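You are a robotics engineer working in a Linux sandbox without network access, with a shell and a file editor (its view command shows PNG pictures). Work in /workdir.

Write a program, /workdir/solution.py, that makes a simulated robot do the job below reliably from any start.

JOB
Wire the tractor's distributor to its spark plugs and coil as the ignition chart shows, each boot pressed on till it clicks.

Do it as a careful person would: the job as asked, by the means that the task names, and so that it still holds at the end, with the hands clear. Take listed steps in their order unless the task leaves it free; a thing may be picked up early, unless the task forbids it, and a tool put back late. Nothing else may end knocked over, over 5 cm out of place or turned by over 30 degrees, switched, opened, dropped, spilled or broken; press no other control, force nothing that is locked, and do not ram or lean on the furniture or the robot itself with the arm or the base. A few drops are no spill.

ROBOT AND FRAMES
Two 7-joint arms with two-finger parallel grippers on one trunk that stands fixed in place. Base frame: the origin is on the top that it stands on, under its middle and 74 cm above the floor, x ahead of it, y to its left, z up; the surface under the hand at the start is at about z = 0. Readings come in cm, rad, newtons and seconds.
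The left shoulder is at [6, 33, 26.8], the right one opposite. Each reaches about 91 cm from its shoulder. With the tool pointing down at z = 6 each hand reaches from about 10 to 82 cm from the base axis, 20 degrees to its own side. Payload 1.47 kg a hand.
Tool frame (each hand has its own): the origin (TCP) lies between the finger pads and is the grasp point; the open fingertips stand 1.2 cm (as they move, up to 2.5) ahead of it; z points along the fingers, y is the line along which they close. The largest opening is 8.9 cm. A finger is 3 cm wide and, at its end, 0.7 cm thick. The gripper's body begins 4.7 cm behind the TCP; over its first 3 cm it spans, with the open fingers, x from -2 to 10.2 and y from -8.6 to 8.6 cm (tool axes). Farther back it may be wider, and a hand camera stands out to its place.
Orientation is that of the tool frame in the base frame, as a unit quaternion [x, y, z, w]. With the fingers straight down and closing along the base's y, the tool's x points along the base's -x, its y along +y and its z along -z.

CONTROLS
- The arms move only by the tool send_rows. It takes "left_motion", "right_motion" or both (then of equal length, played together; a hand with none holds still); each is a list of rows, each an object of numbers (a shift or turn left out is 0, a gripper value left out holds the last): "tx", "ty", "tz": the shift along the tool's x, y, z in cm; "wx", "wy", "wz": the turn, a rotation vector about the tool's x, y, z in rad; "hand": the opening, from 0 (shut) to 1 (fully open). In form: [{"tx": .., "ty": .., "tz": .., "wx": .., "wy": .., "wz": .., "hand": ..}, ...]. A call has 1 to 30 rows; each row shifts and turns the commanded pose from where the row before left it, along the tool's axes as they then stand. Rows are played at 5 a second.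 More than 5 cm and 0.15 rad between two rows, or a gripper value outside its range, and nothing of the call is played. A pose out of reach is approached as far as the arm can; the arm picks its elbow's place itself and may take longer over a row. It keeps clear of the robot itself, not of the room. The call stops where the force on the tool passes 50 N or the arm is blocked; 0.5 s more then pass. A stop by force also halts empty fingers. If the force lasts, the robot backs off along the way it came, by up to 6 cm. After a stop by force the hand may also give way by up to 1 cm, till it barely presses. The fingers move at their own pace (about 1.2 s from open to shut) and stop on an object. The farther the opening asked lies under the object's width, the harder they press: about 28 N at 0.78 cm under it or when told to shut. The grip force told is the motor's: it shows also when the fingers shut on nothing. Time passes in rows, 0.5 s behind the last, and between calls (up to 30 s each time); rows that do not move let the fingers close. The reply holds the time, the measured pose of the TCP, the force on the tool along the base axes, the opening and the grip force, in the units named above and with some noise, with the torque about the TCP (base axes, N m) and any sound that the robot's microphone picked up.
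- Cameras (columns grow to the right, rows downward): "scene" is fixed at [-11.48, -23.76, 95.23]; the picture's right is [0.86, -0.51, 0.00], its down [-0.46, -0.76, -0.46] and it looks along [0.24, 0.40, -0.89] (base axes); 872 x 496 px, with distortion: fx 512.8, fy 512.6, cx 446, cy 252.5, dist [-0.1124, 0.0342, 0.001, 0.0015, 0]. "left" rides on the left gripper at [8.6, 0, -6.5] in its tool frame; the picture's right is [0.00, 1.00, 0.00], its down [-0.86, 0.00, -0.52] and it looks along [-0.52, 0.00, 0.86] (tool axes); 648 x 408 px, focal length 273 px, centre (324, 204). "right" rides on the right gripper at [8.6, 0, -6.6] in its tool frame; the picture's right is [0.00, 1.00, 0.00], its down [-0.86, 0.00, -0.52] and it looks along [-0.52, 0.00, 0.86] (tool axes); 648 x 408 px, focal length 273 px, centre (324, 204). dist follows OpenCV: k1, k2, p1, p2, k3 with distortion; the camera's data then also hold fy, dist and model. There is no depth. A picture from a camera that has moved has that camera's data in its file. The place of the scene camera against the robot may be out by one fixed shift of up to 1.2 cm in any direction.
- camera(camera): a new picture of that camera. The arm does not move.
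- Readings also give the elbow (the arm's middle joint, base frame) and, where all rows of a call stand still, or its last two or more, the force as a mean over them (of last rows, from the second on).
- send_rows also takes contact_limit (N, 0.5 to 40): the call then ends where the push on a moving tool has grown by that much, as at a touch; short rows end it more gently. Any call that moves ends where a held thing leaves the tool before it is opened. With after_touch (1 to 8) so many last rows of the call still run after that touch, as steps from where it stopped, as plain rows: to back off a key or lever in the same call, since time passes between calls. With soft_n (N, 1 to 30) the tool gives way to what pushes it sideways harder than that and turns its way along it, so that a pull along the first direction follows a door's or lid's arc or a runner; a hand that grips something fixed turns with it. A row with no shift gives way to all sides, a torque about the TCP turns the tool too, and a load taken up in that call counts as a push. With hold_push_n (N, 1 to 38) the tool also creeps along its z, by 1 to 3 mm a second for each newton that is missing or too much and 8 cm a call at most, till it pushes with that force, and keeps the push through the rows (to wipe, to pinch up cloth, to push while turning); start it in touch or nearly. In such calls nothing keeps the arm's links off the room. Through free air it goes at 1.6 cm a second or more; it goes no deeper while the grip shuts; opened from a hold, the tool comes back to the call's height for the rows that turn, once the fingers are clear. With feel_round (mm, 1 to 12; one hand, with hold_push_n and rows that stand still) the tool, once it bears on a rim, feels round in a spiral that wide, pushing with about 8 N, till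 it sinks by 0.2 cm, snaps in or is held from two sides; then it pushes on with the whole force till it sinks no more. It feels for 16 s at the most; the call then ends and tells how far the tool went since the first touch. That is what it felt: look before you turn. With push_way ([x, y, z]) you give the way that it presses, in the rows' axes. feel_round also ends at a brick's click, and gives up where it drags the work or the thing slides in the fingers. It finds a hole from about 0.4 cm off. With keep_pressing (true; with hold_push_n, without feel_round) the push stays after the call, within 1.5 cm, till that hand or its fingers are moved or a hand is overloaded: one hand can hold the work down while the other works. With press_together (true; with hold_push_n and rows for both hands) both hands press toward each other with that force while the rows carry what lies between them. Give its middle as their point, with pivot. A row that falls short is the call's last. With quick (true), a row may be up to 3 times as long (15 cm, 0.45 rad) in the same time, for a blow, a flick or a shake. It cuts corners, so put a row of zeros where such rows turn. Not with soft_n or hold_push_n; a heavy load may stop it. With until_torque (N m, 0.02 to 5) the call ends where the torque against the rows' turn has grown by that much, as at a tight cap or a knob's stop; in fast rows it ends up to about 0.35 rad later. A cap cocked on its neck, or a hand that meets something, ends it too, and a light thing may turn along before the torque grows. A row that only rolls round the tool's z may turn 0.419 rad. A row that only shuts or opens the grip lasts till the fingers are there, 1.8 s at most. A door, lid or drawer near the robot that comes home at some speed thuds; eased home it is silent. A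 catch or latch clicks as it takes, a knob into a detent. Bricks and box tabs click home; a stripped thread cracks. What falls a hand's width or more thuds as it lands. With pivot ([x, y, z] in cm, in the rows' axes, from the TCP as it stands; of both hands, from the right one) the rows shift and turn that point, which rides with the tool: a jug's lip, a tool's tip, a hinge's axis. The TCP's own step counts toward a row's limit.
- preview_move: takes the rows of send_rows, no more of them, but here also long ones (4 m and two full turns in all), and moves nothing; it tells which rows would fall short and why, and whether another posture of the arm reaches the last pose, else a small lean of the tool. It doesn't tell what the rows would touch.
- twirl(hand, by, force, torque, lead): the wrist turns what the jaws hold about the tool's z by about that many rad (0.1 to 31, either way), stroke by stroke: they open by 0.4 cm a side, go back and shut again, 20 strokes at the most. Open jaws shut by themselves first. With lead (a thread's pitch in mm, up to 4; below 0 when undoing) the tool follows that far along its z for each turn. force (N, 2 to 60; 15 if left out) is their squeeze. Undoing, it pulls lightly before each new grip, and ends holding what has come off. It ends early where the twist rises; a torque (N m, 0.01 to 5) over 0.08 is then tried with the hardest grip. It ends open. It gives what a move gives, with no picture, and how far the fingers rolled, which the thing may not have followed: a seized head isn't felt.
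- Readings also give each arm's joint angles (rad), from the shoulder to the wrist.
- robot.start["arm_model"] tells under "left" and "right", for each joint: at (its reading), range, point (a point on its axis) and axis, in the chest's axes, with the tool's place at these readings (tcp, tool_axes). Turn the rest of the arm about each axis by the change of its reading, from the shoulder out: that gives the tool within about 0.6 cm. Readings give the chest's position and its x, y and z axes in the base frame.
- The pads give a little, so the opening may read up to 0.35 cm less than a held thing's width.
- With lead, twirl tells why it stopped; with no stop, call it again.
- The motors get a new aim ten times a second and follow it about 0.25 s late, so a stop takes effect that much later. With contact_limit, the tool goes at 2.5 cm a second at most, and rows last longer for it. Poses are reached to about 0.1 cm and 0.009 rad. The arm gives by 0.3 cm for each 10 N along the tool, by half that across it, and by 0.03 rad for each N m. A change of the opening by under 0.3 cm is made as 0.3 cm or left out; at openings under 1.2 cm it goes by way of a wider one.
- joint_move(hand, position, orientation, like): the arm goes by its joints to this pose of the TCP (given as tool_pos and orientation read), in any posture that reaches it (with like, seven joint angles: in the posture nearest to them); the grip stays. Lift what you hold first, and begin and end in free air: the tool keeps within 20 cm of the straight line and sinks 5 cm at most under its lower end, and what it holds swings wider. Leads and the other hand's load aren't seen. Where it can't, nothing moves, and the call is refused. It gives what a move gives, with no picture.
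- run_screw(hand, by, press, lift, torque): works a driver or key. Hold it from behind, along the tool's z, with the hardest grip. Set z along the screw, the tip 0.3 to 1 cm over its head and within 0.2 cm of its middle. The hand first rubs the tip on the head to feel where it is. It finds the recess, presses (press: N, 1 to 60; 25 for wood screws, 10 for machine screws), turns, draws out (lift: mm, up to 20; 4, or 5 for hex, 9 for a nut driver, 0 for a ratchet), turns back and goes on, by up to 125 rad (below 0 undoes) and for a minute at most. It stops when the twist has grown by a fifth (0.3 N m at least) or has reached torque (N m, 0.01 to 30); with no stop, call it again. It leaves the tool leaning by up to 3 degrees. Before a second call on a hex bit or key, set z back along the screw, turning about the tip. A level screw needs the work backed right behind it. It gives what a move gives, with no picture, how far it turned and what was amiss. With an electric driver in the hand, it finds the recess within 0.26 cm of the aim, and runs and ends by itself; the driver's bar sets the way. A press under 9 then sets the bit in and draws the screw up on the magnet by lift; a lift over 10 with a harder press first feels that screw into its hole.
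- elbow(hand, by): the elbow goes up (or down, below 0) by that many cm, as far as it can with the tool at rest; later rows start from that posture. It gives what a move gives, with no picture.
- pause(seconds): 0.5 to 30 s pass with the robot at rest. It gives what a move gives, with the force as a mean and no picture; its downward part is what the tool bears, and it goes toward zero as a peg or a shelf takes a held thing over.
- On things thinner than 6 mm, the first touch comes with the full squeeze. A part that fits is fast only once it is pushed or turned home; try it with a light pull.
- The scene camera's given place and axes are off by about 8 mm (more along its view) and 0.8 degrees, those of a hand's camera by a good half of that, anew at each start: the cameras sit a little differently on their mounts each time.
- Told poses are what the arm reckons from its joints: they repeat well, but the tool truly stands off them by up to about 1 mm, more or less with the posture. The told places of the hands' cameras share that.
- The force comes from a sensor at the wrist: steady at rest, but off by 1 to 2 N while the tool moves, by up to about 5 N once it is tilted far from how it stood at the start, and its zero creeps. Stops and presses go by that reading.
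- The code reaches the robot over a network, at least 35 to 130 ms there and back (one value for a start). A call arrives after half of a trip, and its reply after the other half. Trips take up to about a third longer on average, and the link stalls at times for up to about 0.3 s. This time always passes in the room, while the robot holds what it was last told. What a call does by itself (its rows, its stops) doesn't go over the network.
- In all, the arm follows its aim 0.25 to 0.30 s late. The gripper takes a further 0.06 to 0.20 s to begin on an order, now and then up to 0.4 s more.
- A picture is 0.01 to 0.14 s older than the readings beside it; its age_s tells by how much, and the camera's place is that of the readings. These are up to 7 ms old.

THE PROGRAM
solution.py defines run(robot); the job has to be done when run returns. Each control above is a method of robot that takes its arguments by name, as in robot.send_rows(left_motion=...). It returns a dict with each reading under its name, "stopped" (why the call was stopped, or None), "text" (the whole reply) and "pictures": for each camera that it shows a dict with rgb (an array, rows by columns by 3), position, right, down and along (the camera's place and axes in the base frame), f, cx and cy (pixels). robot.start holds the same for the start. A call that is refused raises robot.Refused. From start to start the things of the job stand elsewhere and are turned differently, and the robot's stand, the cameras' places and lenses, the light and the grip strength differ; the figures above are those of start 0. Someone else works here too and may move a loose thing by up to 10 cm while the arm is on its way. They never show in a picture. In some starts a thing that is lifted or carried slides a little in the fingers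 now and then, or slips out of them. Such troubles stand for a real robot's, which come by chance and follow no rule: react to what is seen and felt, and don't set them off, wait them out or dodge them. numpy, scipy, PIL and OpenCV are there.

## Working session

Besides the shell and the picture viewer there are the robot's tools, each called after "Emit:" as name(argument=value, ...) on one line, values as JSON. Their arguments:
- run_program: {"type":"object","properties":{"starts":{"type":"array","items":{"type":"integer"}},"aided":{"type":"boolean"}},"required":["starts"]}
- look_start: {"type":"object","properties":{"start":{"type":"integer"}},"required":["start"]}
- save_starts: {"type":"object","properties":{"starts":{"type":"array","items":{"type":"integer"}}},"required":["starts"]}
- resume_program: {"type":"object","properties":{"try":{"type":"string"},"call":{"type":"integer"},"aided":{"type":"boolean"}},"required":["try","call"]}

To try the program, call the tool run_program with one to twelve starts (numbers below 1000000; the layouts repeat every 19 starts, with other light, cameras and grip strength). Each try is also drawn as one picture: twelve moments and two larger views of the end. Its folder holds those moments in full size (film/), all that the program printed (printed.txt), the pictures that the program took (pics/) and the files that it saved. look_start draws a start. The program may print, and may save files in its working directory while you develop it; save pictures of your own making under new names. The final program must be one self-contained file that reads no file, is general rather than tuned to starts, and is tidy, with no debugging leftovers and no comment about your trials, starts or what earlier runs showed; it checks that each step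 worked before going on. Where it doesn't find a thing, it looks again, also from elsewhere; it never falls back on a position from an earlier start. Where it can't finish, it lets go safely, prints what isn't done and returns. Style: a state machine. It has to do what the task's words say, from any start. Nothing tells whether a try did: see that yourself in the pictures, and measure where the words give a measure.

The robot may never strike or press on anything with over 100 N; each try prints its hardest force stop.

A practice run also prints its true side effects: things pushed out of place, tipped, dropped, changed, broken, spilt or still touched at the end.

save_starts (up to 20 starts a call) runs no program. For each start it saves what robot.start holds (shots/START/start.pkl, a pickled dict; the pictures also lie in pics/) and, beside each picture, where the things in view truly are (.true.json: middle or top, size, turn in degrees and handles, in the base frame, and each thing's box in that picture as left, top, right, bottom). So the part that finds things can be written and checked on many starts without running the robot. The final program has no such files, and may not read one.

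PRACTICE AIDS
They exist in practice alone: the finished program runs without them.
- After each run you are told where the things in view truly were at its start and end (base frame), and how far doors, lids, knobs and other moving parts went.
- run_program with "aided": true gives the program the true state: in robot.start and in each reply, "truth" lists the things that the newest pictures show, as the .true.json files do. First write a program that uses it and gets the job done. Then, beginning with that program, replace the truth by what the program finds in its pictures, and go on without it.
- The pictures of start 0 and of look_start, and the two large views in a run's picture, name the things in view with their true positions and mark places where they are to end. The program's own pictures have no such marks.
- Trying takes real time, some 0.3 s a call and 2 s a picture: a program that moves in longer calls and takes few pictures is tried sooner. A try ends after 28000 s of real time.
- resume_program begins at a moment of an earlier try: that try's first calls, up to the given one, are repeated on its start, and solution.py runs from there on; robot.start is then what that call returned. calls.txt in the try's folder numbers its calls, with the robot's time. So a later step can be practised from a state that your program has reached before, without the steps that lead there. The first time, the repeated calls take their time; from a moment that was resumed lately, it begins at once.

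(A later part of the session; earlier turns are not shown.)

```bash
cd /workdir && cat src/g_plan.py
```

```text
# ---------------------------------------------------------------- planning a boot's way

SEAT_DEPTH = 2.1        # how far below a terminal's tip the mouth of a seated boot lies
PAD_AHEAD = 1.2         # from the TCP to the middle of the pads when they hold a boot
HOVER = 5.2             # height of a carried boot over its seat
GRIPS = [(side / 360 - tilt / 8, pointing_down((0, 0, GRIP_HEIGHT), side, tilt) @ pose((0, 0, -PAD_AHEAD)))
         for side in (0, 180) for tilt in (0, -15, -25)]
LEANS = [(abs(angle) / 4, pose((0, 0, 1)) @ turn('x', angle) @ pose((0, 0, -1))) for angle in (0, -7, 7, -13, 13)]
MOST_ROLL = 35          # how far the gripper may lean sideways to take something from the bench


@dataclass(eq=False)
class Terminal:
    name: str
    tip: np.ndarray
    boot: np.ndarray = None     # the pose of the boot on it, once that has clicked

    def seat(self, heading):
        return pose(self.tip - [0, 0, SEAT_DEPTH]) @ turn('z', heading)


@dataclass(eq=False)
class Task:
    """One boot that has to go on a terminal."""
    colour: str
    terminal: Terminal
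    peg: np.ndarray             # where its middle was at the start
    place: np.ndarray           # and where that is believed to be now
    mate: 'Task' = None         # the task of the lead's other end
    cable: np.ndarray = None    # points from the mate to this boot, once it has had to be searched for
    awkward: bool = False       # it could not be taken where it lies
    setbacks: int = 0

    @property
    def done(self):
        return self.terminal.boot is not None


@dataclass
class Plan:
    grip: np.ndarray        # the tool's pose in the boot's frame
    lean: np.ndarray        # how the closing fingers tip the boot on its peg
    seat: np.ndarray
    approach: np.ndarray    # postures down to the boot
    carry: np.ndarray       # postures from the lift to above the seat


def outlet_costs(task, terminals, room):
    """How bad each direction of the outlet is, for the cable and for the terminals still to be wired."""
    tip = task.terminal.tip
    if not task.mate.done:
        return {bearing(task.mate.place - tip) + off: (off / 8) ** 2 for off in (0, -15, 15, -30, 30)}
    others = [t for t in terminals if t is not task.terminal]
    tips, bare = np.array([t.tip[:2] for t in others]), np.array([t.boot is None for t in others])
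    near = norm(tips - tip[:2], axis=1)
    columns = np.array([hand.chain.shoulder[:2] for hand in room.hands])
    mate = task.mate.terminal
    costs = {}
    for heading in bearing(tips[near.argmin()] - tip[:2]) + np.arange(0, 360, 15):
        out = apply(task.terminal.seat(heading), (8, 0, 0))[:2]
        lacks = np.r_[4 * (2.3 + bare - segment_gap(tips, tip[:2], out)),
                      4 * (3.5 - segment_gap(tips[bare & (near < 7)], out, mate.tip[:2])),
                      9 - np.minimum(segment_gap(columns, tip[:2], out), segment_gap(columns, out, mate.tip[:2]))]
        costs[heading] = (wrap(heading - bearing(mate.boot[:, 0])) / 30) ** 2 + (np.maximum(lacks, 0) ** 2).sum()
    return costs


def carry_ways(boot, seat, swing, height):
    """Ways for a boot to above its seat, upright and turning by swing: rows of x, y, z and heading."""
    start = apply(boot, PINCH[:3, 3]) - PINCH[:3, 3] + [0, 0, np.clip(height - boot[2, 3], 3, 6)]
    end = seat[:3, 3] + [0, 0, HOVER]
    across = unit(np.cross(end - start, [0, 0, 1]) + 1e-9)
    count = max(2, math.ceil(norm(end - start) / 6), math.ceil(abs(swing) / 22))
    t = np.linspace(0, 1, count + 1)
    for bulge, haste in itertools.product((0, 5, -5, 10, -10, 15, -15, 20, -20), (0, 0.7, -0.7)):
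        places = start + np.outer(t, end - start) + np.outer(4 * t * (1 - t), across * bulge)
        places[1:, 2] = np.interp(norm(places[1:, :2] - start[:2], axis=1), [0, 8], [start[2], max(height, start[2])])
        headings = heading_of(boot) + swing * (t + haste * t * (1 - t))
        yield np.c_[places, headings]


def heading_of(boot):
    """Where the boot's outlet points once it is set upright."""
    return bearing(boot[:3, 0] - boot[2, 0] / (1 + boot[2, 2]) * boot[:3, 2])


def poised(tool, height):
    """The tool drawn up by that much along the faces of its pads."""
    return pose(height * unit([0, 0, 1] - tool[2, 1] * tool[:3, 1])) @ tool


def plan_move(hand, boot, seats, height, anchor):
    """The best grip, and way at that height to one of the seats, or None. The seats come with their costs; the
    lead's other end stays at anchor."""
    room = hand.room
    leans = [(cost, T) for cost, T in LEANS if abs((boot @ T)[2, 1]) < math.sin(math.radians(MOST_ROLL))]
    if not leans:
        return None

    def awkwardness(tool):
        return room.postures(hand, tool)[1].min(initial=np.inf)

    options = []
    for grip_cost, grip in GRIPS:
        at_boot, lean = min(((awkwardness(boot @ T @ grip) + cost, T) for cost, T in leans), key=lambda lean: lean[0])
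        for seat_cost, seat in seats:
            fixed = grip_cost + at_boot + seat_cost + awkwardness(seat @ grip)
            short = wrap(heading_of(seat) - heading_of(boot))
            options += [(fixed + (swing / 180) ** 2, grip, lean, seat, swing)
                        for swing in (short, short - math.copysign(360, short)) if abs(swing) < 250 and fixed < np.inf]

    def roughness(way, grip):
        """A cheap cost of a way, from the gripper's clearance and the cable's stretch alone."""
        tools = [pose(row[:3]) @ turn('z', row[3]) @ grip for row in way]
        centres = np.array([apply(T, BALLS[GRIPPER, 1:4]) for T in tools])
        gaps = np.minimum(room.chart_gap(centres, RADII[GRIPPER]), room.stand_gap(centres, RADII[GRIPPER]) + 1)
        stretch = norm(way[:, :3] + BOOT_MIDDLE - anchor, axis=1)
        return (0.03 * (np.maximum(8 - gaps, 0) ** 2).sum() + 0.05 * norm(np.diff(way[:, :3], axis=0), axis=1).sum()
                + 2 * max(stretch.max() - max(CABLE_LENGTH, stretch[0], stretch[-1]), 0) ** 2), tools

    trials = []
    for fixed, grip, lean, seat, swing in sorted(options, key=lambda option: option[0])[:30]:
        ways = sorted((roughness(way, grip) for way in carry_ways(boot, seat, swing, height)), key=lambda way: way[0])
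        trials += [(fixed + rough + rank / 2, grip, lean, seat, tools) for rank, (rough, tools) in enumerate(ways[:5])]
    best, least = None, np.inf
    for fixed, grip, lean, seat, tools in sorted(trials, key=lambda trial: trial[0]):
        if fixed + 1 > least:
            break
        goal = boot @ lean @ grip
        approach = [raised(poised(goal, 4), h) for h in (7, 3.5, 0)] + [goal, raised(goal, 3)]
        ending = [raised(seat @ grip, h) for h in (HOVER, 0, 7)]
        postures, cost = room.thread(hand, approach + tools + ending)
        if fixed + cost / 8 < least:
            best, least = Plan(grip, lean, seat, postures[:3], postures[len(approach):-2]), fixed + cost / 8
    return best


def plan_wiring(hand, boot, task, terminals):
    """The way of the task's boot to its terminal, or None."""
    outlets = outlet_costs(task, terminals, hand.room)
    seats = [(outlets[heading], task.terminal.seat(heading)) for heading in sorted(outlets, key=outlets.get)[:6]]
    height = task.terminal.tip[2] - SEAT_DEPTH + HOVER + 2.3 * task.mate.done
    return plan_move(hand, boot, seats, height, task.mate.place)


def clearings(task, clutter, room):
    """Upright poses for the task's boot on the bench near its peg, each with a cost for how crowded it is."""
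    anchor = task.mate.place * [1, 1, 0]
    heading, reach = bearing(anchor - task.peg), norm((anchor - task.peg)[:2])
    seats = []
    for off, short in itertools.product((0, -8, 8, -16, 16), (0, 4)):
        seat = pose(anchor) @ turn('z', heading + off) @ pose((short - reach, 0, 0))
        middle = apply(seat, BOOT_MIDDLE)
        gaps = [norm((clutter - middle)[:, :2], axis=1).min(), room.chart.gap(middle) - 3, room.stand_gap(middle[None], 3)]
        seats.append((max(6 - min(gaps), 0) ** 2 + abs(off) / 8 + short / 4, seat))
    return sorted(seats, key=lambda seat: seat[0])[:3]


def plan_towing(hand, task, clutter, height):
    """Where to pinch the task's cable, and how to take it from there so that the boot comes to lie in a clearing.
    The pinch is given as the pose of a boot that is gripped there."""
    options, places = [], clearings(task, clutter, hand.room)
    for back in range(3, 13):
        before, point, after = task.cable[-back - 2:-back + 1]
        pinch = pose(np.maximum(point, [-np.inf, -np.inf, 1.4])) @ turn('z', bearing(before - after)) @ inv(PINCH)
        gaps = [segment_gap(clutter[:, :2], *apply(pinch, [(0, -1.5, 0), (0, 1.5, 0)])[:, :2]).min()]
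        gaps += [post_gap(point, axis, radius, top - 5) for axis, radius, top in hand.room.posts]
        options.append((3 * max(2.5 - min(gaps), 0) ** 2 + 10 * unit(before - after)[2] ** 2 + back / 4, back, pinch))
    for _, back, pinch in sorted(options, key=lambda option: option[0]):
        seats = [(cost, seat @ pose((back * STRIDE, 0, 0))) for cost, seat in places]
        plan = plan_move(hand, pinch, seats, height, task.mate.place)
        if plan:
            return pinch, plan
    return None, None
```

```bash
cd /workdir && cat src/h_job.py
```

```text
# ---------------------------------------------------------------- the job

# Where a hand looks from in the survey: x, y from the middle of the bench toward its own side, heading, tilt.
STATIONS = ((22, 38, 270, 10), (22, 31, 240, 0), (26, 18, 180, 5), (22, 10, 90, 10), (24, -4, 90, 15),
            (26, -6, 170, 0), (22, -16, 110, -10))
BENCH_MIDDLE, SURVEY_HEIGHT = 20, 37
OPEN, AJAR, NARROW, SHUT = 0.42, 0.3, 0.26, 0.0
RIM = 1.75      # a boot that stays higher than this over its seat has not gone over the terminal
DABS = ((0, 0), (0.35, 0), (-0.35, 0), (0, 0.3), (0, -0.3), (0.7, 0), (-0.7, 0))
LOOKS, SETBACKS = 4, 9


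class Job:
    """The state machine: each state is a method that returns the next one, or raises Trouble."""

    def __init__(self, robot):
        self.room = Room()
        self.room.hands = [Hand(robot, side, self.room) for side in ('left', 'right')]
        self.leads, self.tips, self.terminals, self.tasks = [], [], [], []
        self.wide_views, self.close_views, self.snags = [], [], []
        self.task = self.hand = self.plan = self.boot = self.held = None
        self.rounds, self.inspections, self.zero = 0, 0, np.zeros(3)

    @property
    def views(self):
        return [view for hand in self.room.hands for view in hand.views]

    def use(self, hand):
        """Makes this the working hand, with the other out of its way."""
        for other in self.room.hands:
            if other is not hand:
                other.rest()
        self.hand = hand

    def look_round(self, target, distance, count, views=()):
        self.use(min(self.room.hands, key=lambda hand: norm(hand.chain.shoulder - target)))
        self.hand.rise()
        return self.hand.look_round(target, distance, count, views)

    # ------------------------------------------------------------ getting to know the bench

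    def survey(self):
        """Looks over the bench from high up, for the chart and the leads."""
        for hand in self.room.hands:
            hand.rise()
        for hand, sign in zip(self.room.hands[::-1], (-1, 1)):
            self.use(hand)
            for x, y, heading, tilt in STATIONS:
                place = (x + 3 * self.rounds, BENCH_MIDDLE + sign * (y + 4 * self.rounds), SURVEY_HEIGHT)
                if hand.visit([pointing_down(place, sign * heading, tilt)]):
                    hand.views.append(hand.look())
        for hand in self.room.hands:
            calibrate(hand)
        self.room.chart = find_chart(self.views)
        self.leads, self.tips = find_leads(self.views), find_tips(self.views)
        if sorted(lead.colour for lead in self.leads) != ['blue'] + 4 * ['orange']:
            raise Trouble('the five leads are not found')
        if len(self.tips) < 5:
            raise Trouble('the terminals are not found')
        self.room.floor = np.median(self.tips, 0)[2] + 6.5
        return self.study

    def study(self):
        """Looks closely at the terminals, reads the chart and gives each boot its terminal."""
        for hand in self.room.hands:
            self.use(hand)
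            hand.views += hand.look_round(np.mean(self.tips, 0), 14 + 2 * self.rounds, 4)
            outermost = max(find_tips(self.views), key=lambda tip: tip[1] * hand.chain.shoulder[1])
            hand.views += hand.look_round(outermost, 14 + 2 * self.rounds, 3)
            calibrate(hand)
        centre, towers, plugs, coil = group_tips(find_tips(self.views))
        firing = firing_order(self.room.chart, self.views)
        first = ringed_tower(towers, [view for view in self.views if norm(view.place - centre) < 32])
        plugs = numbered_plugs(plugs, self.views)
        pairs = [(Terminal(f'plug {n}', plugs[n - 1]), Terminal(f'tower {n}', towers[(first + firing.index(n)) % 4]))
                 for n in reversed(DIGITS)]
        pairs.append((Terminal('the coil', coil), Terminal('the centre tower', centre)))
        self.terminals = [terminal for pair in pairs for terminal in pair]
        self.room.posts = [(tip, 7, tip[2] - 0.5) for tip in plugs] + [(centre, 5, centre[2] + 1.8), (coil, 2.5, coil[2] + 1.8)]
        orange = [lead for lead in self.leads if lead.colour == 'orange']
        blue = [lead for lead in self.leads if lead.colour == 'blue']
        order = linear_sum_assignment([[norm(lead.ends[1] - plug.tip) ** 2 for lead in orange] for plug, _ in pairs[:4]])[1]
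        for lead, pair in zip([orange[i] for i in order] + blue, pairs):
            first, second = (Task(lead.colour, terminal, end, end) for end, terminal in zip(lead.ends, pair))
            first.mate, second.mate = second, first
            self.tasks += [first, second]
        return self.choose

    # ------------------------------------------------------------ one boot

    def choose(self):
        """Takes the boots in their order, but puts off a lead that keeps giving trouble."""
        def setbacks(task):
            return max(task.setbacks, task.mate.setbacks)

        left = [task for task in self.tasks if not task.done and setbacks(task) < SETBACKS]
        self.task, self.close_views = min(left, key=lambda task: setbacks(task) // 4, default=None), []
        if not self.task:
            return self.inspect
        return self.search if self.task.setbacks else self.locate

    def locate(self):
        task = self.task
        for _ in range(2):
            self.close_views += self.look_round(task.place, 16, 2, self.close_views)
            guesses = standing(task.place) if task.cable is None else lying(self.close_views, task.cable, task.colour)
            self.boot = find_boot(self.close_views, guesses, task.colour)
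            if self.boot is not None:
                middle = apply(self.boot, BOOT_MIDDLE)
                if all(norm(middle - other.place) > 1.5 for other in self.tasks if other is not task):
                    task.place = middle
                    return self.prepare
        raise Trouble('the boot is not made out')

    def prepare(self):
        for hand in sorted(self.room.hands, key=lambda hand: hand is not self.hand):
            self.use(hand)
            self.plan = plan_wiring(hand, self.boot, self.task, self.terminals)
            if self.plan:
                return self.grasp
        raise Trouble('there is no way for the boot')

    def approach(self, opening):
        if not self.hand.travel(self.plan.approach[0]):
            raise Trouble('there is no way to the lead')
        self.hand.grip(opening)
        self.hand.follow(self.plan.approach[1:])

    def grasp(self):
        hand, plan, task = self.hand, self.plan, self.task
        self.approach(OPEN)
        self.boot = find_boot(self.close_views + [hand.look()], [self.boot], task.colour)
        if self.boot is None:
            raise Trouble('the boot is no longer where it was')
        goal = self.boot @ plan.lean @ plan.grip
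        hand.move_freely(poised(goal, 3.5))
        if any(1.5 < norm((spot - task.place)[:2]) < 4 for other in self.tasks for spot in (other.peg, other.place)):
            hand.grip(NARROW)
        if not hand.move(goal, 0.7, contact_limit=10):
            raise Trouble('the fingers met something beside the boot')
        hand.grip(SHUT)
        if not 1.45 < hand.width < 2.15:
            raise Trouble('the fingers did not close on the boot')
        self.held = inv(plan.grip)
        return self.carry

    def check_hold(self):
        """Looks at the held boot, and takes note of where it has moved to between the pads."""
        if self.hand.stopped or self.hand.width < 1.2:
            raise Trouble('the boot has slipped out')
        seen = held_boot(self.hand.look(), inv(self.plan.grip))
        self.held = self.held if seen is None else seen

    def carry(self):
        self.hand.move(raised(self.hand.aim, 3), 1)
        self.check_hold()
        self.hand.follow(self.plan.carry)
        self.check_hold()
        return self.engage

    def push(self, goal, deepest, limit):
        """Pushes down in short steps, giving way sideways, till the boot clicks, the tool is that far over goal
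        or the force has reached limit; tells whether the boot has clicked."""
        hand = self.hand
        while 'snap' not in hand.heard:
            load, height = hand.force - self.zero, hand.tool[2, 3] - goal[2, 3]
            if load[2] > limit or height < deepest or hand.aim[2, 3] < goal[2, 3] - 3:
                return False
            if not hand.move(pose(np.r_[0.018 * load[:2], -0.25]) @ hand.aim):
                break
        return 'snap' in hand.heard

    def engage(self):
        """Brings the boot's mouth over the terminal, dabbing round it where the rim catches."""
        hand = self.hand
        hand.heard = ''
        for dab in DABS:
            goal = self.plan.seat @ pose((*dab, 0)) @ inv(self.held)
            hand.move_freely(raised(goal, SEAT_DEPTH + 0.7))
            self.zero = hand.force
            hand.move(raised(goal, 1), 0.2, contact_limit=5)
            self.push(goal, RIM - 0.2, 12)
            if hand.width < 1.2:
                raise Trouble('the boot has slipped out')
            if hand.tool[2, 3] - goal[2, 3] < RIM:
                return self.press
            hand.move(raised(hand.aim, 1))
        raise Trouble('the boot does not go over the terminal')

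    def press(self):
        """Pushes the boot home. Halfway, the pads are brought right over the terminal, which rights a tipped boot."""
        hand, seat = self.hand, self.plan.seat
        goal = seat @ inv(self.held)
        if not self.push(goal, 0.3, 12):
            for _ in range(2):
                off = (seat @ self.plan.grip - hand.tool)[:3, 3] @ seat[:3, 0]
                if abs(off) > 0.15:
                    hand.move(pose(off * seat[:3, 0]) @ hand.aim, 0.2)
        if not self.push(goal, -0.6, 41):
            raise Trouble('the boot does not click')
        return self.release

    def release(self):
        hand, task = self.hand, self.task
        task.place, hand.heard = apply(self.plan.seat, BOOT_MIDDLE), ''
        hand.move(raised(hand.aim, 0.025 * max(hand.force[2] - self.zero[2], 0)))
        hand.grip(AJAR)
        if not hand.move(raised(hand.aim, 4), 1.5) or 'pop' in hand.heard:
            raise Trouble('the boot has come off again')
        task.terminal.boot, task.setbacks, task.cable = self.plan.seat, 0, None
        return self.choose

    # ------------------------------------------------------------ setbacks

    def recover(self, state):
        """The state to go on with after a setback in this one."""
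        if state in (self.survey, self.study):
            self.rounds += 1
            return state if self.rounds < LOOKS else self.finish
        if state in (self.inspect, self.finish):
            return self.finish if state == self.inspect else None
        self.task.setbacks += 1
        self.task.awkward = self.task.cable is not None and state in (self.locate, self.prepare, self.grasp)
        if state in (self.carry, self.engage, self.press):
            return self.put_back
        if state in (self.put_back, self.tow):
            return self.let_go
        return self.choose if state == self.withdraw else self.withdraw

    def put_back(self):
        """Takes a boot that is still held back the way it came, to be gripped anew."""
        hand = self.hand
        hand.grip(SHUT)
        if hand.width < 0.3:
            return self.withdraw
        hand.move(raised(hand.tool, 3), 1)
        way = [hand.chain.tool(q) for q in self.plan.carry]
        here = np.argmin([norm(six_of(inv(T) @ hand.tool) * [1, 1, 1, 10, 10, 10]) for T in way])
        postures, _ = self.room.thread(hand, way[here::-1], onward=True)
        if postures is None:
            raise Trouble('there is no way back with the boot')
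        hand.follow(postures)
        return self.let_go

    def let_go(self):
        """Lowers what is held till it rests on something."""
        hand = self.hand
        hand.move(raised(hand.aim, self.plan.grip[2, 3] + 0.1 - hand.aim[2, 3]), 0.3, contact_limit=6)
        return self.withdraw

    def withdraw(self):
        self.hand.grip(OPEN)
        self.hand.move(raised(self.hand.aim, 4), 1.5)
        self.hand.rest()
        return self.choose

    def search(self):
        """Follows the cable from the lead's other end to a boot that may no longer be where it was."""
        task = self.task
        self.wide_views = self.look_round((task.place + task.mate.place) / 2, 24 + task.setbacks, 4)
        for _ in range(3):
            cable = trace_cable(self.wide_views + self.close_views, task.mate.place, task.colour)
            if self.close_views and len(cable) * STRIDE > 0.85 * CABLE_LENGTH:
                task.cable, task.place = cable, cable[-1] + unit(cable[-1] - cable[-3]) * BOOT_OUTLET[0]
                return self.pinch if task.awkward else self.locate
            self.wide_views += self.close_views
            self.close_views = self.look_round(cable[-1], 16, 2, self.close_views)
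        raise Trouble('the cable is not made out')

    def clutter(self):
        """Points on what stands or lies about, and where the present lead has given trouble."""
        points = [spot for task in self.tasks for spot in (task.peg, task.place, task.terminal.tip)] + self.snags
        for other in self.tasks[::2]:
            if other not in (self.task, self.task.mate):
                points += list(trace_cable(self.wide_views + self.close_views, other.place, other.colour))
        return np.array(points)

    def pinch(self):
        """Takes hold of the cable of a boot that cannot be taken where it lies."""
        hand = self.hand
        pinch, self.plan = plan_towing(hand, self.task, self.clutter(), self.room.floor - 3)
        if not self.plan:
            raise Trouble('there is no way to tow the lead')
        self.snags.append(apply(pinch, PINCH[:3, 3]))
        self.approach(AJAR)
        if not hand.move(pinch @ self.plan.lean @ self.plan.grip, 0.3, contact_limit=6):
            hand.move(raised(hand.aim, 0.3))
        hand.grip(SHUT)
        if not 0.3 < hand.width < 0.95:
            raise Trouble('the fingers did not close on the cable')
        return self.tow

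    def tow(self):
        self.task.place, self.task.awkward = self.task.peg, False
        self.hand.move(raised(self.hand.aim, 3), 1)
        self.hand.follow(self.plan.carry)
        return self.let_go

    # ------------------------------------------------------------ the end

    def inspect(self):
        """Looks for brass on terminals that should be covered; their boots have come off again."""
        self.inspections += 1
        tips = find_tips(self.look_round(np.mean(self.tips, 0), 18, 4))
        bare = [task for task in self.tasks if task.done and any(norm(tip - task.terminal.tip) < 0.7 for tip in tips)]
        for task in bare:
            task.terminal.boot, task.setbacks = None, 1
        return self.choose if bare and self.inspections < LOOKS else self.finish

    def finish(self):
        for hand in self.room.hands:
            hand.rest()

    def report(self):
        missing = [task.terminal.name for task in self.tasks if not task.done]
        if not self.tasks:
            return 'Not done: nothing is wired, as the bench was not made out.'
        return f'Not done: there is no boot on {", ".join(missing)}.' if missing else 'All ten boots have clicked home.'


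def run(robot):
    job = Job(robot)
    state = job.survey
    while state:
        try:
            state = state()
        except (Trouble, robot.Refused, ValueError, IndexError) as trouble:
            print(f'{state.__name__}: {trouble}')
            state = job.recover(state)
    print(job.report())
```

```bash
cd /workdir && grep -n "" runs/041_start115/log.txt | sed -n 1,400p | grep -n -i -B12 -A12 "tow\b" | cut -c1-330 | head -120; cat runs/041_start115/printed.txt | cut -c1-300; cat dev/spy.py | head -120
```

```text
105-105:#258 t=346 withdraw tower 3
106-106:#260 t=350 choose tower 3
107-107:#260 t=350 search tower 3
108-108:     trace 4 n 24 from [20.18 15.54  9.81] to [33.63 41.71  2.95] true ([33.5, 42.2, 2.1], -113.0, 57)
109-109:     trace 6 n 24 from [20.18 15.54  9.81] to [33.79 41.6   3.03] true ([33.5, 42.2, 2.1], -113.0, 57)
110-110:#274 t=367 pinch tower 3
111-111:     trace 6 n 16 from [20.18  6.54  9.78] to [ 6.84 14.7   1.71] true ([10.0, 17.0, 9.7], -44.0, 1)
112-112:     trace 6 n 24 from [ 1.64 53.13  2.7 ] to [31.47 52.97  3.69] true ([33.0, 53.0, 2.7], 179.0, 0)
113-113:     trace 6 n 24 from [ 1.57 59.15  2.7 ] to [31.52 58.7   3.84] true ([33.0, 59.0, 2.7], 180.0, 0)
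114-114:     trace 6 n 20 from [  1.12 -15.91   2.7 ] to [19.94  0.91 15.15] true ([20.5, 6.1, 9.9], -51.0, 0)
115-115:     no plan left
116-116:     plan left away tilt 25 lean 0 outlet -105 psi -105..-105 mid [26. 39. 16.]
117:117:#281 t=382 tow tower 3
118-118:   #284 joint_move stopped (left hand): the force on the tool passed its limit at 66 N (the readings are from heard None
119-119:   TROUBLE the left arm was stopped on its way
120-120:#284 t=386 let_go tower 3
121-121:   #285 send_rows touch heard None
122-122:#285 t=387 withdraw tower 3
123-123:#289 t=394 choose tower 3
124-124:#289 t=394 search tower 3
125-125:     trace 4 n 24 from [20.18 15.54  9.81] to [32.22 43.81  3.37] true ([31.4, 44.1, 2.1], -96.0, 55)
126-126:     trace 6 n 24 from [20.18 15.54  9.81] to [32.23 43.73  3.4 ] true ([31.4, 44.1, 2.1], -96.0, 55)
127-127:#303 t=411 locate tower 3
128-128:     find_boot 4 ('[30.2  43.74  0.77] yaw -96 lean [40. 25.]', array([31.47, 44.2 ,  2.19]), 'true', ([31.4, 44.1, 2.1], -96.0, 55))
129-129:#309 t=419 prepare tower 3
--
288-288:     push True 0.66:-0,-6,13 0.63:0,-5,16 0.60:-0,-5,19 0.56:0,-4,22 0.52:-0,-4,25 0.47:0,-3,28 0.14:1,-1,26 w 1.76
289-289:#651 t=888 release the centre tower
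290-290:#654 t=891 choose the centre tower
291-291:#654 t=891 search tower 3
292-292:     trace 4 n 24 from [20.18 15.54  9.81] to [31.81 43.57  3.05] true ([31.4, 43.9, 2.1], -98.0, 54)
293-293:     trace 6 n 24 from [20.18 15.54  9.81] to [31.91 43.62  3.25] true ([31.4, 43.9, 2.1], -98.0, 54)
294-294:#673 t=917 pinch tower 3
295-295:     trace 6 n 24 from [20.18  6.54  9.78] to [26.23 35.5   9.82] true ([20.4, 33.9, 9.9], 62.0, 0)
296-296:     trace 6 n 17 from [20.18 24.55  9.83] to [31.76 43.44  3.89] true ([31.4, 43.9, 2.1], -98.0, 54)
297-297:     trace 6 n 24 from [20.19 33.57  9.89] to [16.95  7.56  0.72] true ([20.5, 6.1, 9.9], -51.0, 0)
298-298:     trace 6 n 18 from [ 9.    3.03 11.08] to [  1.47 -10.95  -0.2 ] true ([9.4, 2.7, 11.1], -37.0, 0)
299-299:     plan left away tilt 25 lean 0 outlet -97 psi -118..-97 mid [23. 41. 16.]
300:300:#680 t=934 tow tower 3
301-301:#684 t=938 let_go tower 3
302-302:   #685 send_rows touch heard None
303-303:#685 t=941 withdraw tower 3
304-304:#689 t=949 choose tower 3
305-305:#689 t=949 search tower 3
306-306:     trace 4 n 24 from [20.18 15.54  9.81] to [26.76 46.89  3.74] true ([25.9, 47.0, 2.2], -71.0, 51)
307-307:     trace 6 n 24 from [20.18 15.54  9.81] to [26.78 47.09  3.45] true ([25.9, 47.0, 2.2], -71.0, 51)
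308-308:#702 t=966 locate tower 3
309-309:     find_boot 4 ('[25.22 46.09  0.75] yaw -72 lean [18. 40.]', array([25.94, 47.07,  2.3 ]), 'true', ([25.9, 47.0, 2.2], -71.0, 51))
310-310:#707 t=972 prepare tower 3
311-311:     plan left toward tilt 25 lean 0 outlet -15 psi 96..165 mid [23. 26. 19.]
312-312:#707 t=972 grasp tower 3
prepare tower 3 there is no way for the boot
tow tower 3 the left arm was stopped on its way
grasp tower 3 the fingers met something beside the boo
All ten boots have clicked home. time 1029.4 calls 751
import time, traceback, pickle
_TR = {}
class Spy:
    """wraps the robot: keeps the newest truth and time"""
    def __init__(s, r): s._r = r; s.start = r.start; s.Refused = r.Refused; s.t = 0; s.n = 0; s.truth = None; s.rep = r.start
    def __getattr__(s, k):
        f = getattr(s._r, k)
        def g(**a):
            s.n += 1
            try: rep = f(**a)
            except s._r.Refused as e:
                s.n -= 1; log('   #%d REFUSED' % s.n, k, np.array(s.rep[a['hand'] + '_joint angles']) if 'hand' in a else '', np.array(a.get('like', 0)), np.array(a.get('position', 0))); raise
            s.t = rep.get('time', s.t); s.rep = {**s.rep, **rep}
            if k == 'joint_move' and np.abs(np.array(rep[a['hand'] + '_joint angles']) - a['like']).max() > 0.45: log('   #%d DEVIATED' % s.n, np.array(a['like']), np.array(rep[a['hand'] + '_joint angles']))
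            if rep.get('truth'): s.truth = rep['truth']
            if rep.get('stopped') or rep.get('heard'): log('   #%d' % s.n, k, (rep.get('stopped') or '')[:90] if 'as much as was asked' not in str(rep.get('stopped')) else 'touch', 'heard', rep.get('heard'))
            return rep
        return g
def show(T): return '%s yaw %.0f lean %s' % (T[:3, 3].round(2), bearing(T[:, 0]), np.degrees(T[:2, 2]).round(0))
def true_boot(spy, p):
    if not spy.truth: return None
    bs = [t for t in spy.truth if 'boot' in t['name']]
    if not bs: return None
    t = min(bs, key=lambda t: norm(np.array(t['centre']) - p))
    return t['centre'], t.get('yaw'), t.get('tilt')
_hb = held_boot
def held_boot(view, expected):
    r = _hb(view, expected)
    if r is None: log('     held: not made out')
    else:
        d = (inv(expected) @ r)[:3, 3]
        B = view.told @ inv(view.hand.mount) @ r
        log('     held change', d, 'centre', apply(B, (0.5, 0, 1.9)), 'true', true_boot(_TR['spy'], B[:3, 3]))
    return r
_fb = find_boot
def find_boot(views, guesses, colour):
    r = _fb(views, guesses, colour)
    log('     find_boot', len(views), None if r is None else (show(r), apply(r, (0.5, 0, 1.9)), 'true', true_boot(_TR['spy'], r[:3, 3])))
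    return r
_pt = plan_move
def plan_move(hand, *a):
    p = _pt(hand, *a)
    if not p: log('     no plan', hand.side)
    if p:
        P, Rr, _ = hand.chain.frames(p.carry); psi = np.degrees(np.unwrap(np.arctan2(-Rr[:, 1, 0], -Rr[:, 0, 0])))
        log('     plan', hand.side, 'toward' if p.grip[0, 0] > 0 else 'away', 'tilt %.0f' % np.degrees(np.arccos(-p.grip[2, 2])), 'lean %.0f' % (np.degrees(six_of(p.lean)[3]) if p.lean is not None else 0), 'outlet %.0f' % bearing(p.seat[:, 0]), 'psi %.0f..%.0f' % (psi[0], psi[-1]), 'mid', P[len(P) // 2].round(0))
    return p
_push = Job.push
def push(self, *a):
    h = self.hand; mv = h.move; tr = []
    def move(*x, **k):
        r = mv(*x, **k); tr.append((h.tool[2, 3] - a[0][2, 3], *(h.force - self.zero))); return r
    h.move = move
    tr.append((h.tool[2, 3] - a[0][2, 3], *(h.force - self.zero)))
    try: r = _push(self, *a)
    finally: h.move = mv
    log('     push', r, ' '.join('%.2f:%.0f,%.0f,%.0f' % t for t in tr), 'w %.2f' % h.width)
    return r
Job.push = push
_tc = trace_cable
def trace_cable(views, start, colour):
    r = _tc(views, start, colour); log('     trace', len(views), 'n', len(r), 'from', start, 'to', r[-1], 'true', true_boot(_TR['spy'], r[-1]))
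    job = _TR['job']
    if job.task and start is job.task.mate.place:
        _TR.setdefault('traces', []).append(dict(name=job.task.terminal.name, start=start, colour=colour, cable=r, truth=true_boot(_TR['spy'], r[-1]), views=[pack(v) for v in views]))
    return r
_fb1 = find_boot
def find_boot(views, guesses, colour):
    if len(guesses) > 9: _TR.setdefault('finds', []).append(dict(cable=_TR['job'].task.cable, colour=colour, truth=true_boot(_TR['spy'], guesses[0][:3, 3]), views=[pack(v) for v in views]))
    return _fb1(views, guesses, colour)
def pack(v):
    if not hasattr(v, '_p'): v._p = dict(rgb=cv2.imencode('.png', np.uint8(v.rgb))[1], f=v.f, centre=v.centre, told=v.told, side=v.hand.side, correction=v.hand.correction)
    return v._p
def before(job, state): return state
def begin(job): return job.survey
def early(robot): pass
def run(robot):
    early(robot)
    spy = _TR['spy'] = Spy(robot)
    job = _TR['job'] = Job(spy)
    _TR['rng'] = np.random.default_rng(int(robot.start['pictures']['left']['rgb'].sum()) % 99991)
    state = begin(job)
    while state:
        log('#%d t=%.0f' % (spy.n, spy.t), state.__name__, job.task.terminal.name if job.task else '')
        if state == job.choose:
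            _TR.setdefault('dumps', {})[spy.n] = pickle.dumps(dict(tips=job.tips, chart=vars(job.room.chart), posts=job.room.posts, floor=job.room.floor, corrections=[h.correction for h in job.room.hands],
                tasks=[dict(vars(t), mate=None, terminal=dict(vars(t.terminal))) for t in job.tasks]))
        try:
            nxt = before(job, state)()
        except (Trouble, robot.Refused) as e:
            log('   TROUBLE', e)
            if str(e) != 'dropped': print(state.__name__, job.task.terminal.name if job.task else '', str(e)[:40])
            state = job.recover(state); continue
        except Exception:
            log(traceback.format_exc()); print(traceback.format_exc()[-300:]); break
        if state.__name__ == 'study':
            for t in job.terminals: log('     ', t.name, t.tip)
            log('     chart', show(job.room.chart.frame), job.room.chart.half_width)
        state = nxt
    pickle.dump(_TR.get('dumps'), open('dumps.pkl', 'wb'))
    if 'traces' in _TR: pickle.dump(dict(traces=_TR['traces'], finds=_TR.get('finds', [])), open('search.pkl', 'wb'))
    log(job.report()); print(job.report(), 'time', spy.t, 'calls', spy.n)
```

```bash
cd /workdir && cat src/d_view.py src/e_find.py
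```

```text
# ---------------------------------------------------------------- pictures

class View:
    """A picture from a hand's camera. Its pose follows the latest calibration of that camera."""

    def __init__(self, hand, picture):
        self.hand, self.rgb, self.f = hand, np.asarray(picture['rgb'], np.float32), picture['f']
        self.centre = np.array([picture['cx'], picture['cy']])
        axes = np.stack([picture['right'], picture['down'], picture['along']], 1)
        self.told = pose(picture['position'], Rotation.from_matrix(axes).as_matrix())
        self.value = self.rgb.max(2)
        self.black = 0.45 * np.percentile(self.value, 60)

    @property
    def pose(self):
        return self.told @ self.hand.correction

    @property
    def place(self):
        return self.pose[:3, 3]

    def project(self, points):
        camera = self.pose
        local = (np.asarray(points) - camera[:3, 3]) @ camera[:3, :3]
        return self.centre + self.f * local[..., :2] / np.maximum(local[..., 2:], 0.1)

    def sights(self, pixels):
        """Directions to the pixels, in the camera's own axes."""
        flat = (np.reshape(pixels, (-1, 2)) - self.centre) / self.f
        return unit(np.c_[flat, np.ones(len(flat))])

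    def rays(self, pixels):
        return self.sights(pixels) @ self.pose[:3, :3].T

    def at_height(self, pixel, z):
        ray = self.rays(pixel)[0]
        return self.place + ray * (z - self.place[2]) / min(ray[2], -0.01)

    def sample(self, image, points, outside=0):
        """The image's values at a grid of places."""
        return cv2.remap(image, np.float32(self.project(points)), None, cv2.INTER_LINEAR, borderValue=outside)

    def colours(self, points):
        return self.sample(self.rgb, points)

    def features(self):
        grey = cv2.cvtColor(np.uint8(self.rgb), cv2.COLOR_RGB2GRAY)
        sift = cv2.SIFT_create(1500, contrastThreshold=0.02, enable_precise_upscale=True)
        keys, looks = sift.detectAndCompute(grey, None)
        return np.array([key.pt for key in keys]).reshape(-1, 2), looks

    def brass(self):
        """The middles of small brass-coloured spots."""
        red, green, blue = cv2.split(cv2.GaussianBlur(self.rgb, (0, 0), 0.6))
        yellow = np.maximum(green - blue - 0.5 * np.abs(red - 1.3 * green), 0)
        purity = np.maximum(green - blue, 0) / (green + blue + 30)
        smooth, strength = cv2.GaussianBlur(yellow, (0, 0), 1), np.sqrt(yellow * purity)
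        rise = cv2.morphologyEx(smooth, cv2.MORPH_TOPHAT, cv2.getStructuringElement(cv2.MORPH_ELLIPSE, (17, 17)))
        peaks = (smooth == cv2.dilate(smooth, np.ones((7, 7)))) & (rise > 10) & (purity > 0.2)
        spots = []
        for v, u in np.argwhere(peaks[10:-10, 10:-10]):
            patch = strength[v:v + 21, u:u + 21]
            patch = patch / cv2.GaussianBlur(patch, (0, 0), 0.8)[8:13, 8:13].max()
            labels = ndimage.label(patch > 0.62)[0]
            spot = labels == labels[10, 10]
            if labels[10, 10] and spot.sum() == spot[1:-1, 1:-1].sum():
                dv, du = ndimage.center_of_mass(np.clip(4 * patch - 2, 0, 1) * ndimage.binary_dilation(spot))
                spots.append((u + du, v + dv))
        return np.array(spots).reshape(-1, 2)


def crossing(a, ray_a, b, ray_b):
    """Where pairs of rays from a and b come closest, the angle they miss by, and the nearer one's length."""
    normal = np.cross(ray_a, ray_b)
    size = (normal ** 2).sum(-1) + 1e-12
    reach_a = (np.cross(b - a, ray_b) * normal).sum(-1) / size
    reach_b = (np.cross(b - a, ray_a) * normal).sum(-1) / size
    miss = ((b - a) * normal).sum(-1) / np.sqrt(size) / (np.hypot(reach_a, reach_b) + 1e-9)
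    points = (a + ray_a * reach_a[..., None] + b + ray_b * reach_b[..., None]) / 2
    return points, miss, np.minimum(reach_a, reach_b)


@functools.lru_cache(maxsize=None)
def matches(a, b):
    """Pixels of the same features in two views, without those that ride with the camera."""
    (pixels_a, looks_a), (pixels_b, looks_b) = a.features, b.features
    pairs = []
    if min(len(pixels_a), len(pixels_b)) > 1:
        pairs = [(m.queryIdx, m.trainIdx) for m, n in cv2.BFMatcher().knnMatch(looks_a, looks_b, k=2)
                 if m.distance < 0.75 * n.distance and norm(pixels_a[m.queryIdx] - pixels_b[m.trainIdx]) > 3]
    i, j = np.array(pairs, int).reshape(-1, 2).T
    return pixels_a[i], pixels_b[j]


def calibrate(hand):
    """Finds how the camera truly sits on the gripper: so that the rays to matched features meet."""
    ends = [[], []]
    for pair in itertools.combinations(hand.views, 2):
        for end, view, pixels in zip(ends, pair, matches(*pair)):
            end += [(view.told, sight) for sight in view.sights(pixels)]
    if len(ends[0]) < 100:
        raise Trouble(f'too few features for the {hand.side} camera')
    ends = [[np.array(column) for column in zip(*end)] for end in ends]

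    def meet(six, use=slice(None)):
        rays = []
        for told, sights in ends:
            cameras = told[use] @ nudge(six)
            rays += [cameras[:, :3, 3], np.einsum('nij,nj->ni', cameras[:, :3, :3], sights[use])]
        return crossing(*rays)

    six, f, spread = np.zeros(6), hand.views[0].f, np.repeat([2, 0.04], 3)
    for gate in (12, 4, 1.5):
        points, miss, reach = meet(six)
        good = (np.abs(miss) * f < gate) & (reach > 8) & (reach < 70) & (points[:, 2] > -3)
        six = least_squares(lambda x: np.r_[meet(x, good)[1] * f, x / spread], six, loss='soft_l1',
                            f_scale=gate / 5, x_scale=spread).x
    if good.sum() < 100:
        raise Trouble(f'the pictures of the {hand.side} camera do not agree')
    hand.correction = nudge(six)


# ---------------------------------------------------------------- finding the chart and the terminals

DIGITS = (1, 2, 3, 4)
RING_RADIUS, RING_DEPTH, DIGIT_DEPTH = 1.05, 2.55, 3.85     # depths count down from a terminal's tip


def find_chart(views):
    """Fits a leaning plane to the features above the bench and follows its paper to both ends."""
    cloud = []
    for a, b in itertools.combinations(views, 2):
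        ray_a, ray_b = (view.rays(pixels) for view, pixels in zip((a, b), matches(a, b)))
        points, miss, reach = crossing(a.place, ray_a, b.place, ray_b)
        sure = (np.abs(miss) * a.f < 1) & (reach > 8) & (reach < 80) & ((ray_a * ray_b).sum(1) < 0.99)
        cloud += [p for p in points[sure] if 3 < p[2] < 40]
    cloud = np.array(cloud).reshape(-1, 3)
    if len(cloud) < 50:
        raise Trouble('the chart is not found')
    trios = cloud[np.random.default_rng(0).integers(len(cloud), size=(3000, 3))]
    normals = unit(np.cross(trios[:, 1] - trios[:, 0], trios[:, 2] - trios[:, 0]) + 1e-9)
    lying_on = np.abs(cloud @ normals.T - (normals * trios[:, 0]).sum(1)) < 0.4
    face = cloud[lying_on[:, (lying_on.sum(0) * (np.abs(np.abs(normals[:, 2]) - 0.45) < 0.3)).argmax()]]
    if len(face) < 50:
        raise Trouble('the chart is not found')
    middle = face.mean(0)
    normal = np.linalg.svd(face - middle, full_matrices=False)[2][2]
    normal *= np.sign(normal[2])
    along = unit(np.cross([0, 0, 1], normal))
    upward = np.cross(normal, along)
    steps, heights = np.arange(-45, 45, 0.5), np.arange(1, 40, 0.5)
    grid = middle + steps[:, None, None] * along + ((heights - middle[2]) / upward[2])[:, None] * upward
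    seen = np.array([view.colours(grid) for view in views if (view.place - middle) @ normal > 5])
    lit = seen.max(-1) > 70
    pale = lit & (np.ptp(seen, axis=-1) < 0.09 * seen.sum(-1))
    paper = ndimage.binary_closing(pale.sum(0) > 0.7 * lit.sum(0) + 0.4, np.ones((3, 3)))
    paper = ndimage.label(ndimage.binary_opening(ndimage.binary_fill_holes(paper), np.ones((4, 4))))[0]
    paper = paper == np.bincount(paper.ravel(), paper.ravel() > 0).argmax()
    low, high = steps[paper.sum(1) > 0.25 * paper.sum(1).max()][[0, -1]]
    top = max(heights[paper.sum(0) > 0.25 * paper.sum(0).max()][-1], np.percentile(face[:, 2], 95)) + 1
    ridge = middle + along * (low + high) / 2 + upward * (top - middle[2]) / upward[2]
    return Chart(pose(ridge) @ turn('z', bearing(along)), (high - low) / 2 + 0.7, math.acos(normal[2]))


def glyph(digit, width, height):
    """A picture of the digit, 1 where there is ink."""
    ink = cv2.putText(np.zeros((110, 100), np.uint8), str(digit), (20, 85), cv2.FONT_HERSHEY_SIMPLEX, 3, 1, 12)
    return cv2.GaussianBlur(cv2.resize(np.float32(ink), (width, height), interpolation=cv2.INTER_AREA), (0, 0), 0.7)


def firing_order(chart, views):
    """The numbers of the towers on the chart's red cap, clockwise from 1, as most of the views read them."""
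    across, down = np.meshgrid(np.arange(-chart.half_width, chart.half_width, 0.1),
                               np.arange(0, chart.frame[2, 3] / math.sin(chart.slope), 0.1))
    face = apply(chart.frame @ turn('x', math.degrees(chart.slope)), np.stack([across, -down, 0 * down], -1))
    inks = [glyph(digit, 20, 26) for digit in DIGITS]
    label = cv2.circle(np.full((36, 36), 0.4, np.float32), (18, 18), 14, 1, -1) - np.pad(np.mean(inks, 0), ((5, 5), (8, 8)))
    readings = collections.Counter()
    for view in views:
        red, green, _ = cv2.split(view.colours(face))
        on_cap = cv2.blur(np.float32(red > 1.4 * green), (45, 45))[18:-17, 18:-17] > 0.3
        fit = cv2.matchTemplate(green, label, cv2.TM_CCOEFF_NORMED) * on_cap
        spots = np.argwhere((fit > 0.6) & (fit == ndimage.maximum_filter(fit, 31)))
        if len(spots) == len(DIGITS):
            spots = spots[np.argsort([bearing(spoke[::-1]) for spoke in spots - spots.mean(0)])]
            likeness = [[cv2.matchTemplate(green[v + 2:v + 34, u + 5:u + 31], -ink, cv2.TM_CCOEFF_NORMED).max() for ink in inks]
                        for v, u in spots]
            numbers = linear_sum_assignment(likeness, maximize=True)[1]
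            readings[tuple(DIGITS[i] for i in np.roll(numbers, -numbers.argmin()))] += 1
    for order, count in readings.items():
        if count > max(1, 0.6 * sum(readings.values())):
            return order
    raise Trouble('the chart cannot be read')


def find_tips(views):
    """Places at which brass spots from several views meet, the best supported first."""
    views = [view for view in views if len(view.brass)]
    guesses = [np.zeros((0, 3))]
    for a, b in itertools.combinations(views, 2):
        ray_a, ray_b = a.rays(a.brass)[:, None], b.rays(b.brass)[None]
        points, miss, reach = crossing(a.place, ray_a, b.place, ray_b)
        wide = (ray_a * ray_b).sum(-1) < 0.98
        guesses.append(points[wide & (np.abs(miss) * a.f < 1.2) & (reach > 8) & (reach < 55) & (points[..., 2] > 4)])
    guesses = np.concatenate(guesses)
    misses = [norm(view.project(guesses)[:, None] - view.brass, axis=2) for view in views]
    tips = []
    while len(guesses):
        votes = sum(np.clip(1.5 - miss.min(1) / 2, 0, 1) for miss in misses)
        best = votes.argmax()
        if votes[best] < 2.7:
            break
        weights, pulls = np.zeros((3, 3)), np.zeros(3)
        for view, miss in zip(views, misses):
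            spot = miss[best].argmin()
            if miss[best, spot] < 3:
                ray = view.rays(view.brass[spot])[0]
                weight = (np.eye(3) - np.outer(ray, ray)) / norm(guesses[best] - view.place) ** 2
                weights, pulls = weights + weight, pulls + weight @ view.place
                miss[:, spot] = np.inf
        tip = np.linalg.solve(weights, pulls)
        if all(norm(tip - other) > 1 for other in tips):
            tips.append(tip)
    return tips


def group_tips(tips):
    """Sorts the tips into the cap's centre, its four towers (clockwise), the row of plugs and the coil's."""
    def level_with(tip, among):
        return [p for p in among if p is not tip and abs(p[2] - tip[2]) < 0.6]

    for centre in tips:
        towers = sorted(level_with(centre, tips), key=lambda p: norm(p - centre))[:4]
        spokes = [p - centre for p in towers]
        if len(towers) == 4 and norm(sum(spokes)) < 1.2 and np.ptp(norm(spokes, axis=1)) < 0.7:
            break
    else:
        raise Trouble('the distributor is not found')
    towers.sort(key=lambda p: -bearing(p - centre))
    others = [p for p in tips if norm(p - centre) > norm(spokes[-1]) + 1]
    for first, last in itertools.combinations(others, 2):
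        thirds = np.linspace(first, last, 4)
        plugs = [min(others, key=lambda p: norm(p - spot)) for spot in thirds]
        if norm(last - first) > 9 and abs(last[2] - first[2]) < 0.8 and norm(plugs - thirds, axis=1).max() < 0.6:
            break
    else:
        raise Trouble('the spark plugs are not found')
    others = [p for p in others if segment_gap(p, first, last) > 3]
    for coil in others:
        beside = [p for p in others if p is not coil and norm(p[:2] - coil[:2]) < 3]
        if beside and all(p[2] < coil[2] - 0.5 for p in beside):
            return centre, towers, plugs, coil
    raise Trouble('the coil is not found')


def ringed_tower(towers, views):
    """Which tower has the white ring round its foot."""
    def whiteness(tip, view):
        round_it = np.radians(bearing(view.place - tip) + np.linspace(-60, 60, 13))
        spokes = np.stack([np.cos(round_it), np.sin(round_it), 0 * round_it], 1)
        band = tip - [0, 0, RING_DEPTH] + (RING_RADIUS + np.linspace(-0.15, 0.15, 5))[:, None, None] * spokes
        return np.median(view.colours(band)[..., 1:].min(-1).max(0))

    seen = np.array([[whiteness(tip, view) for tip in towers] for view in views])
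    seen = seen[(seen > 20).all(1)]
    if len(seen) >= 3:
        scores = np.median(seen / np.median(seen, axis=1, keepdims=True), axis=0)
        if scores.max() > 1.25 * np.sort(scores)[-2]:
            return scores.argmax()
    raise Trouble('the white ring is not made out')


def numbered_plugs(plugs, views):
    """The plugs in the order of the digits beside them."""
    along = unit((plugs[-1] - plugs[0]) * [1, 1, 0])
    across, pitch = np.cross(along, [0, 0, 1]), norm(plugs[1] - plugs[0])
    steps = np.arange(-pitch / 2, pitch / 2, 0.1)
    grid = steps[None, :, None] * along + steps[:, None, None] * across - [0, 0, DIGIT_DEPTH]
    patches = [[view.colours(tip + grid).min(-1) for view in views if norm(view.place - tip) < 36] for tip in plugs]

    def likeness(digit, quarters, tip_patches):
        ink = np.rot90(glyph(digit, 20, 22), quarters).copy()
        fits = [cv2.matchTemplate(patch, ink, cv2.TM_CCOEFF_NORMED).max() for patch in tip_patches]
        return np.mean(np.sort(fits + [0, 0])[-2:])

    forward, backward = (max(sum(likeness(d, quarters, p) for d, p in zip(digits, patches)) for quarters in range(4))
                         for digits in (DIGITS, DIGITS[::-1]))
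    if abs(forward - backward) < 0.2:
        raise Trouble('the numbers of the plugs are not made out')
    return plugs if forward > backward else plugs[::-1]
```

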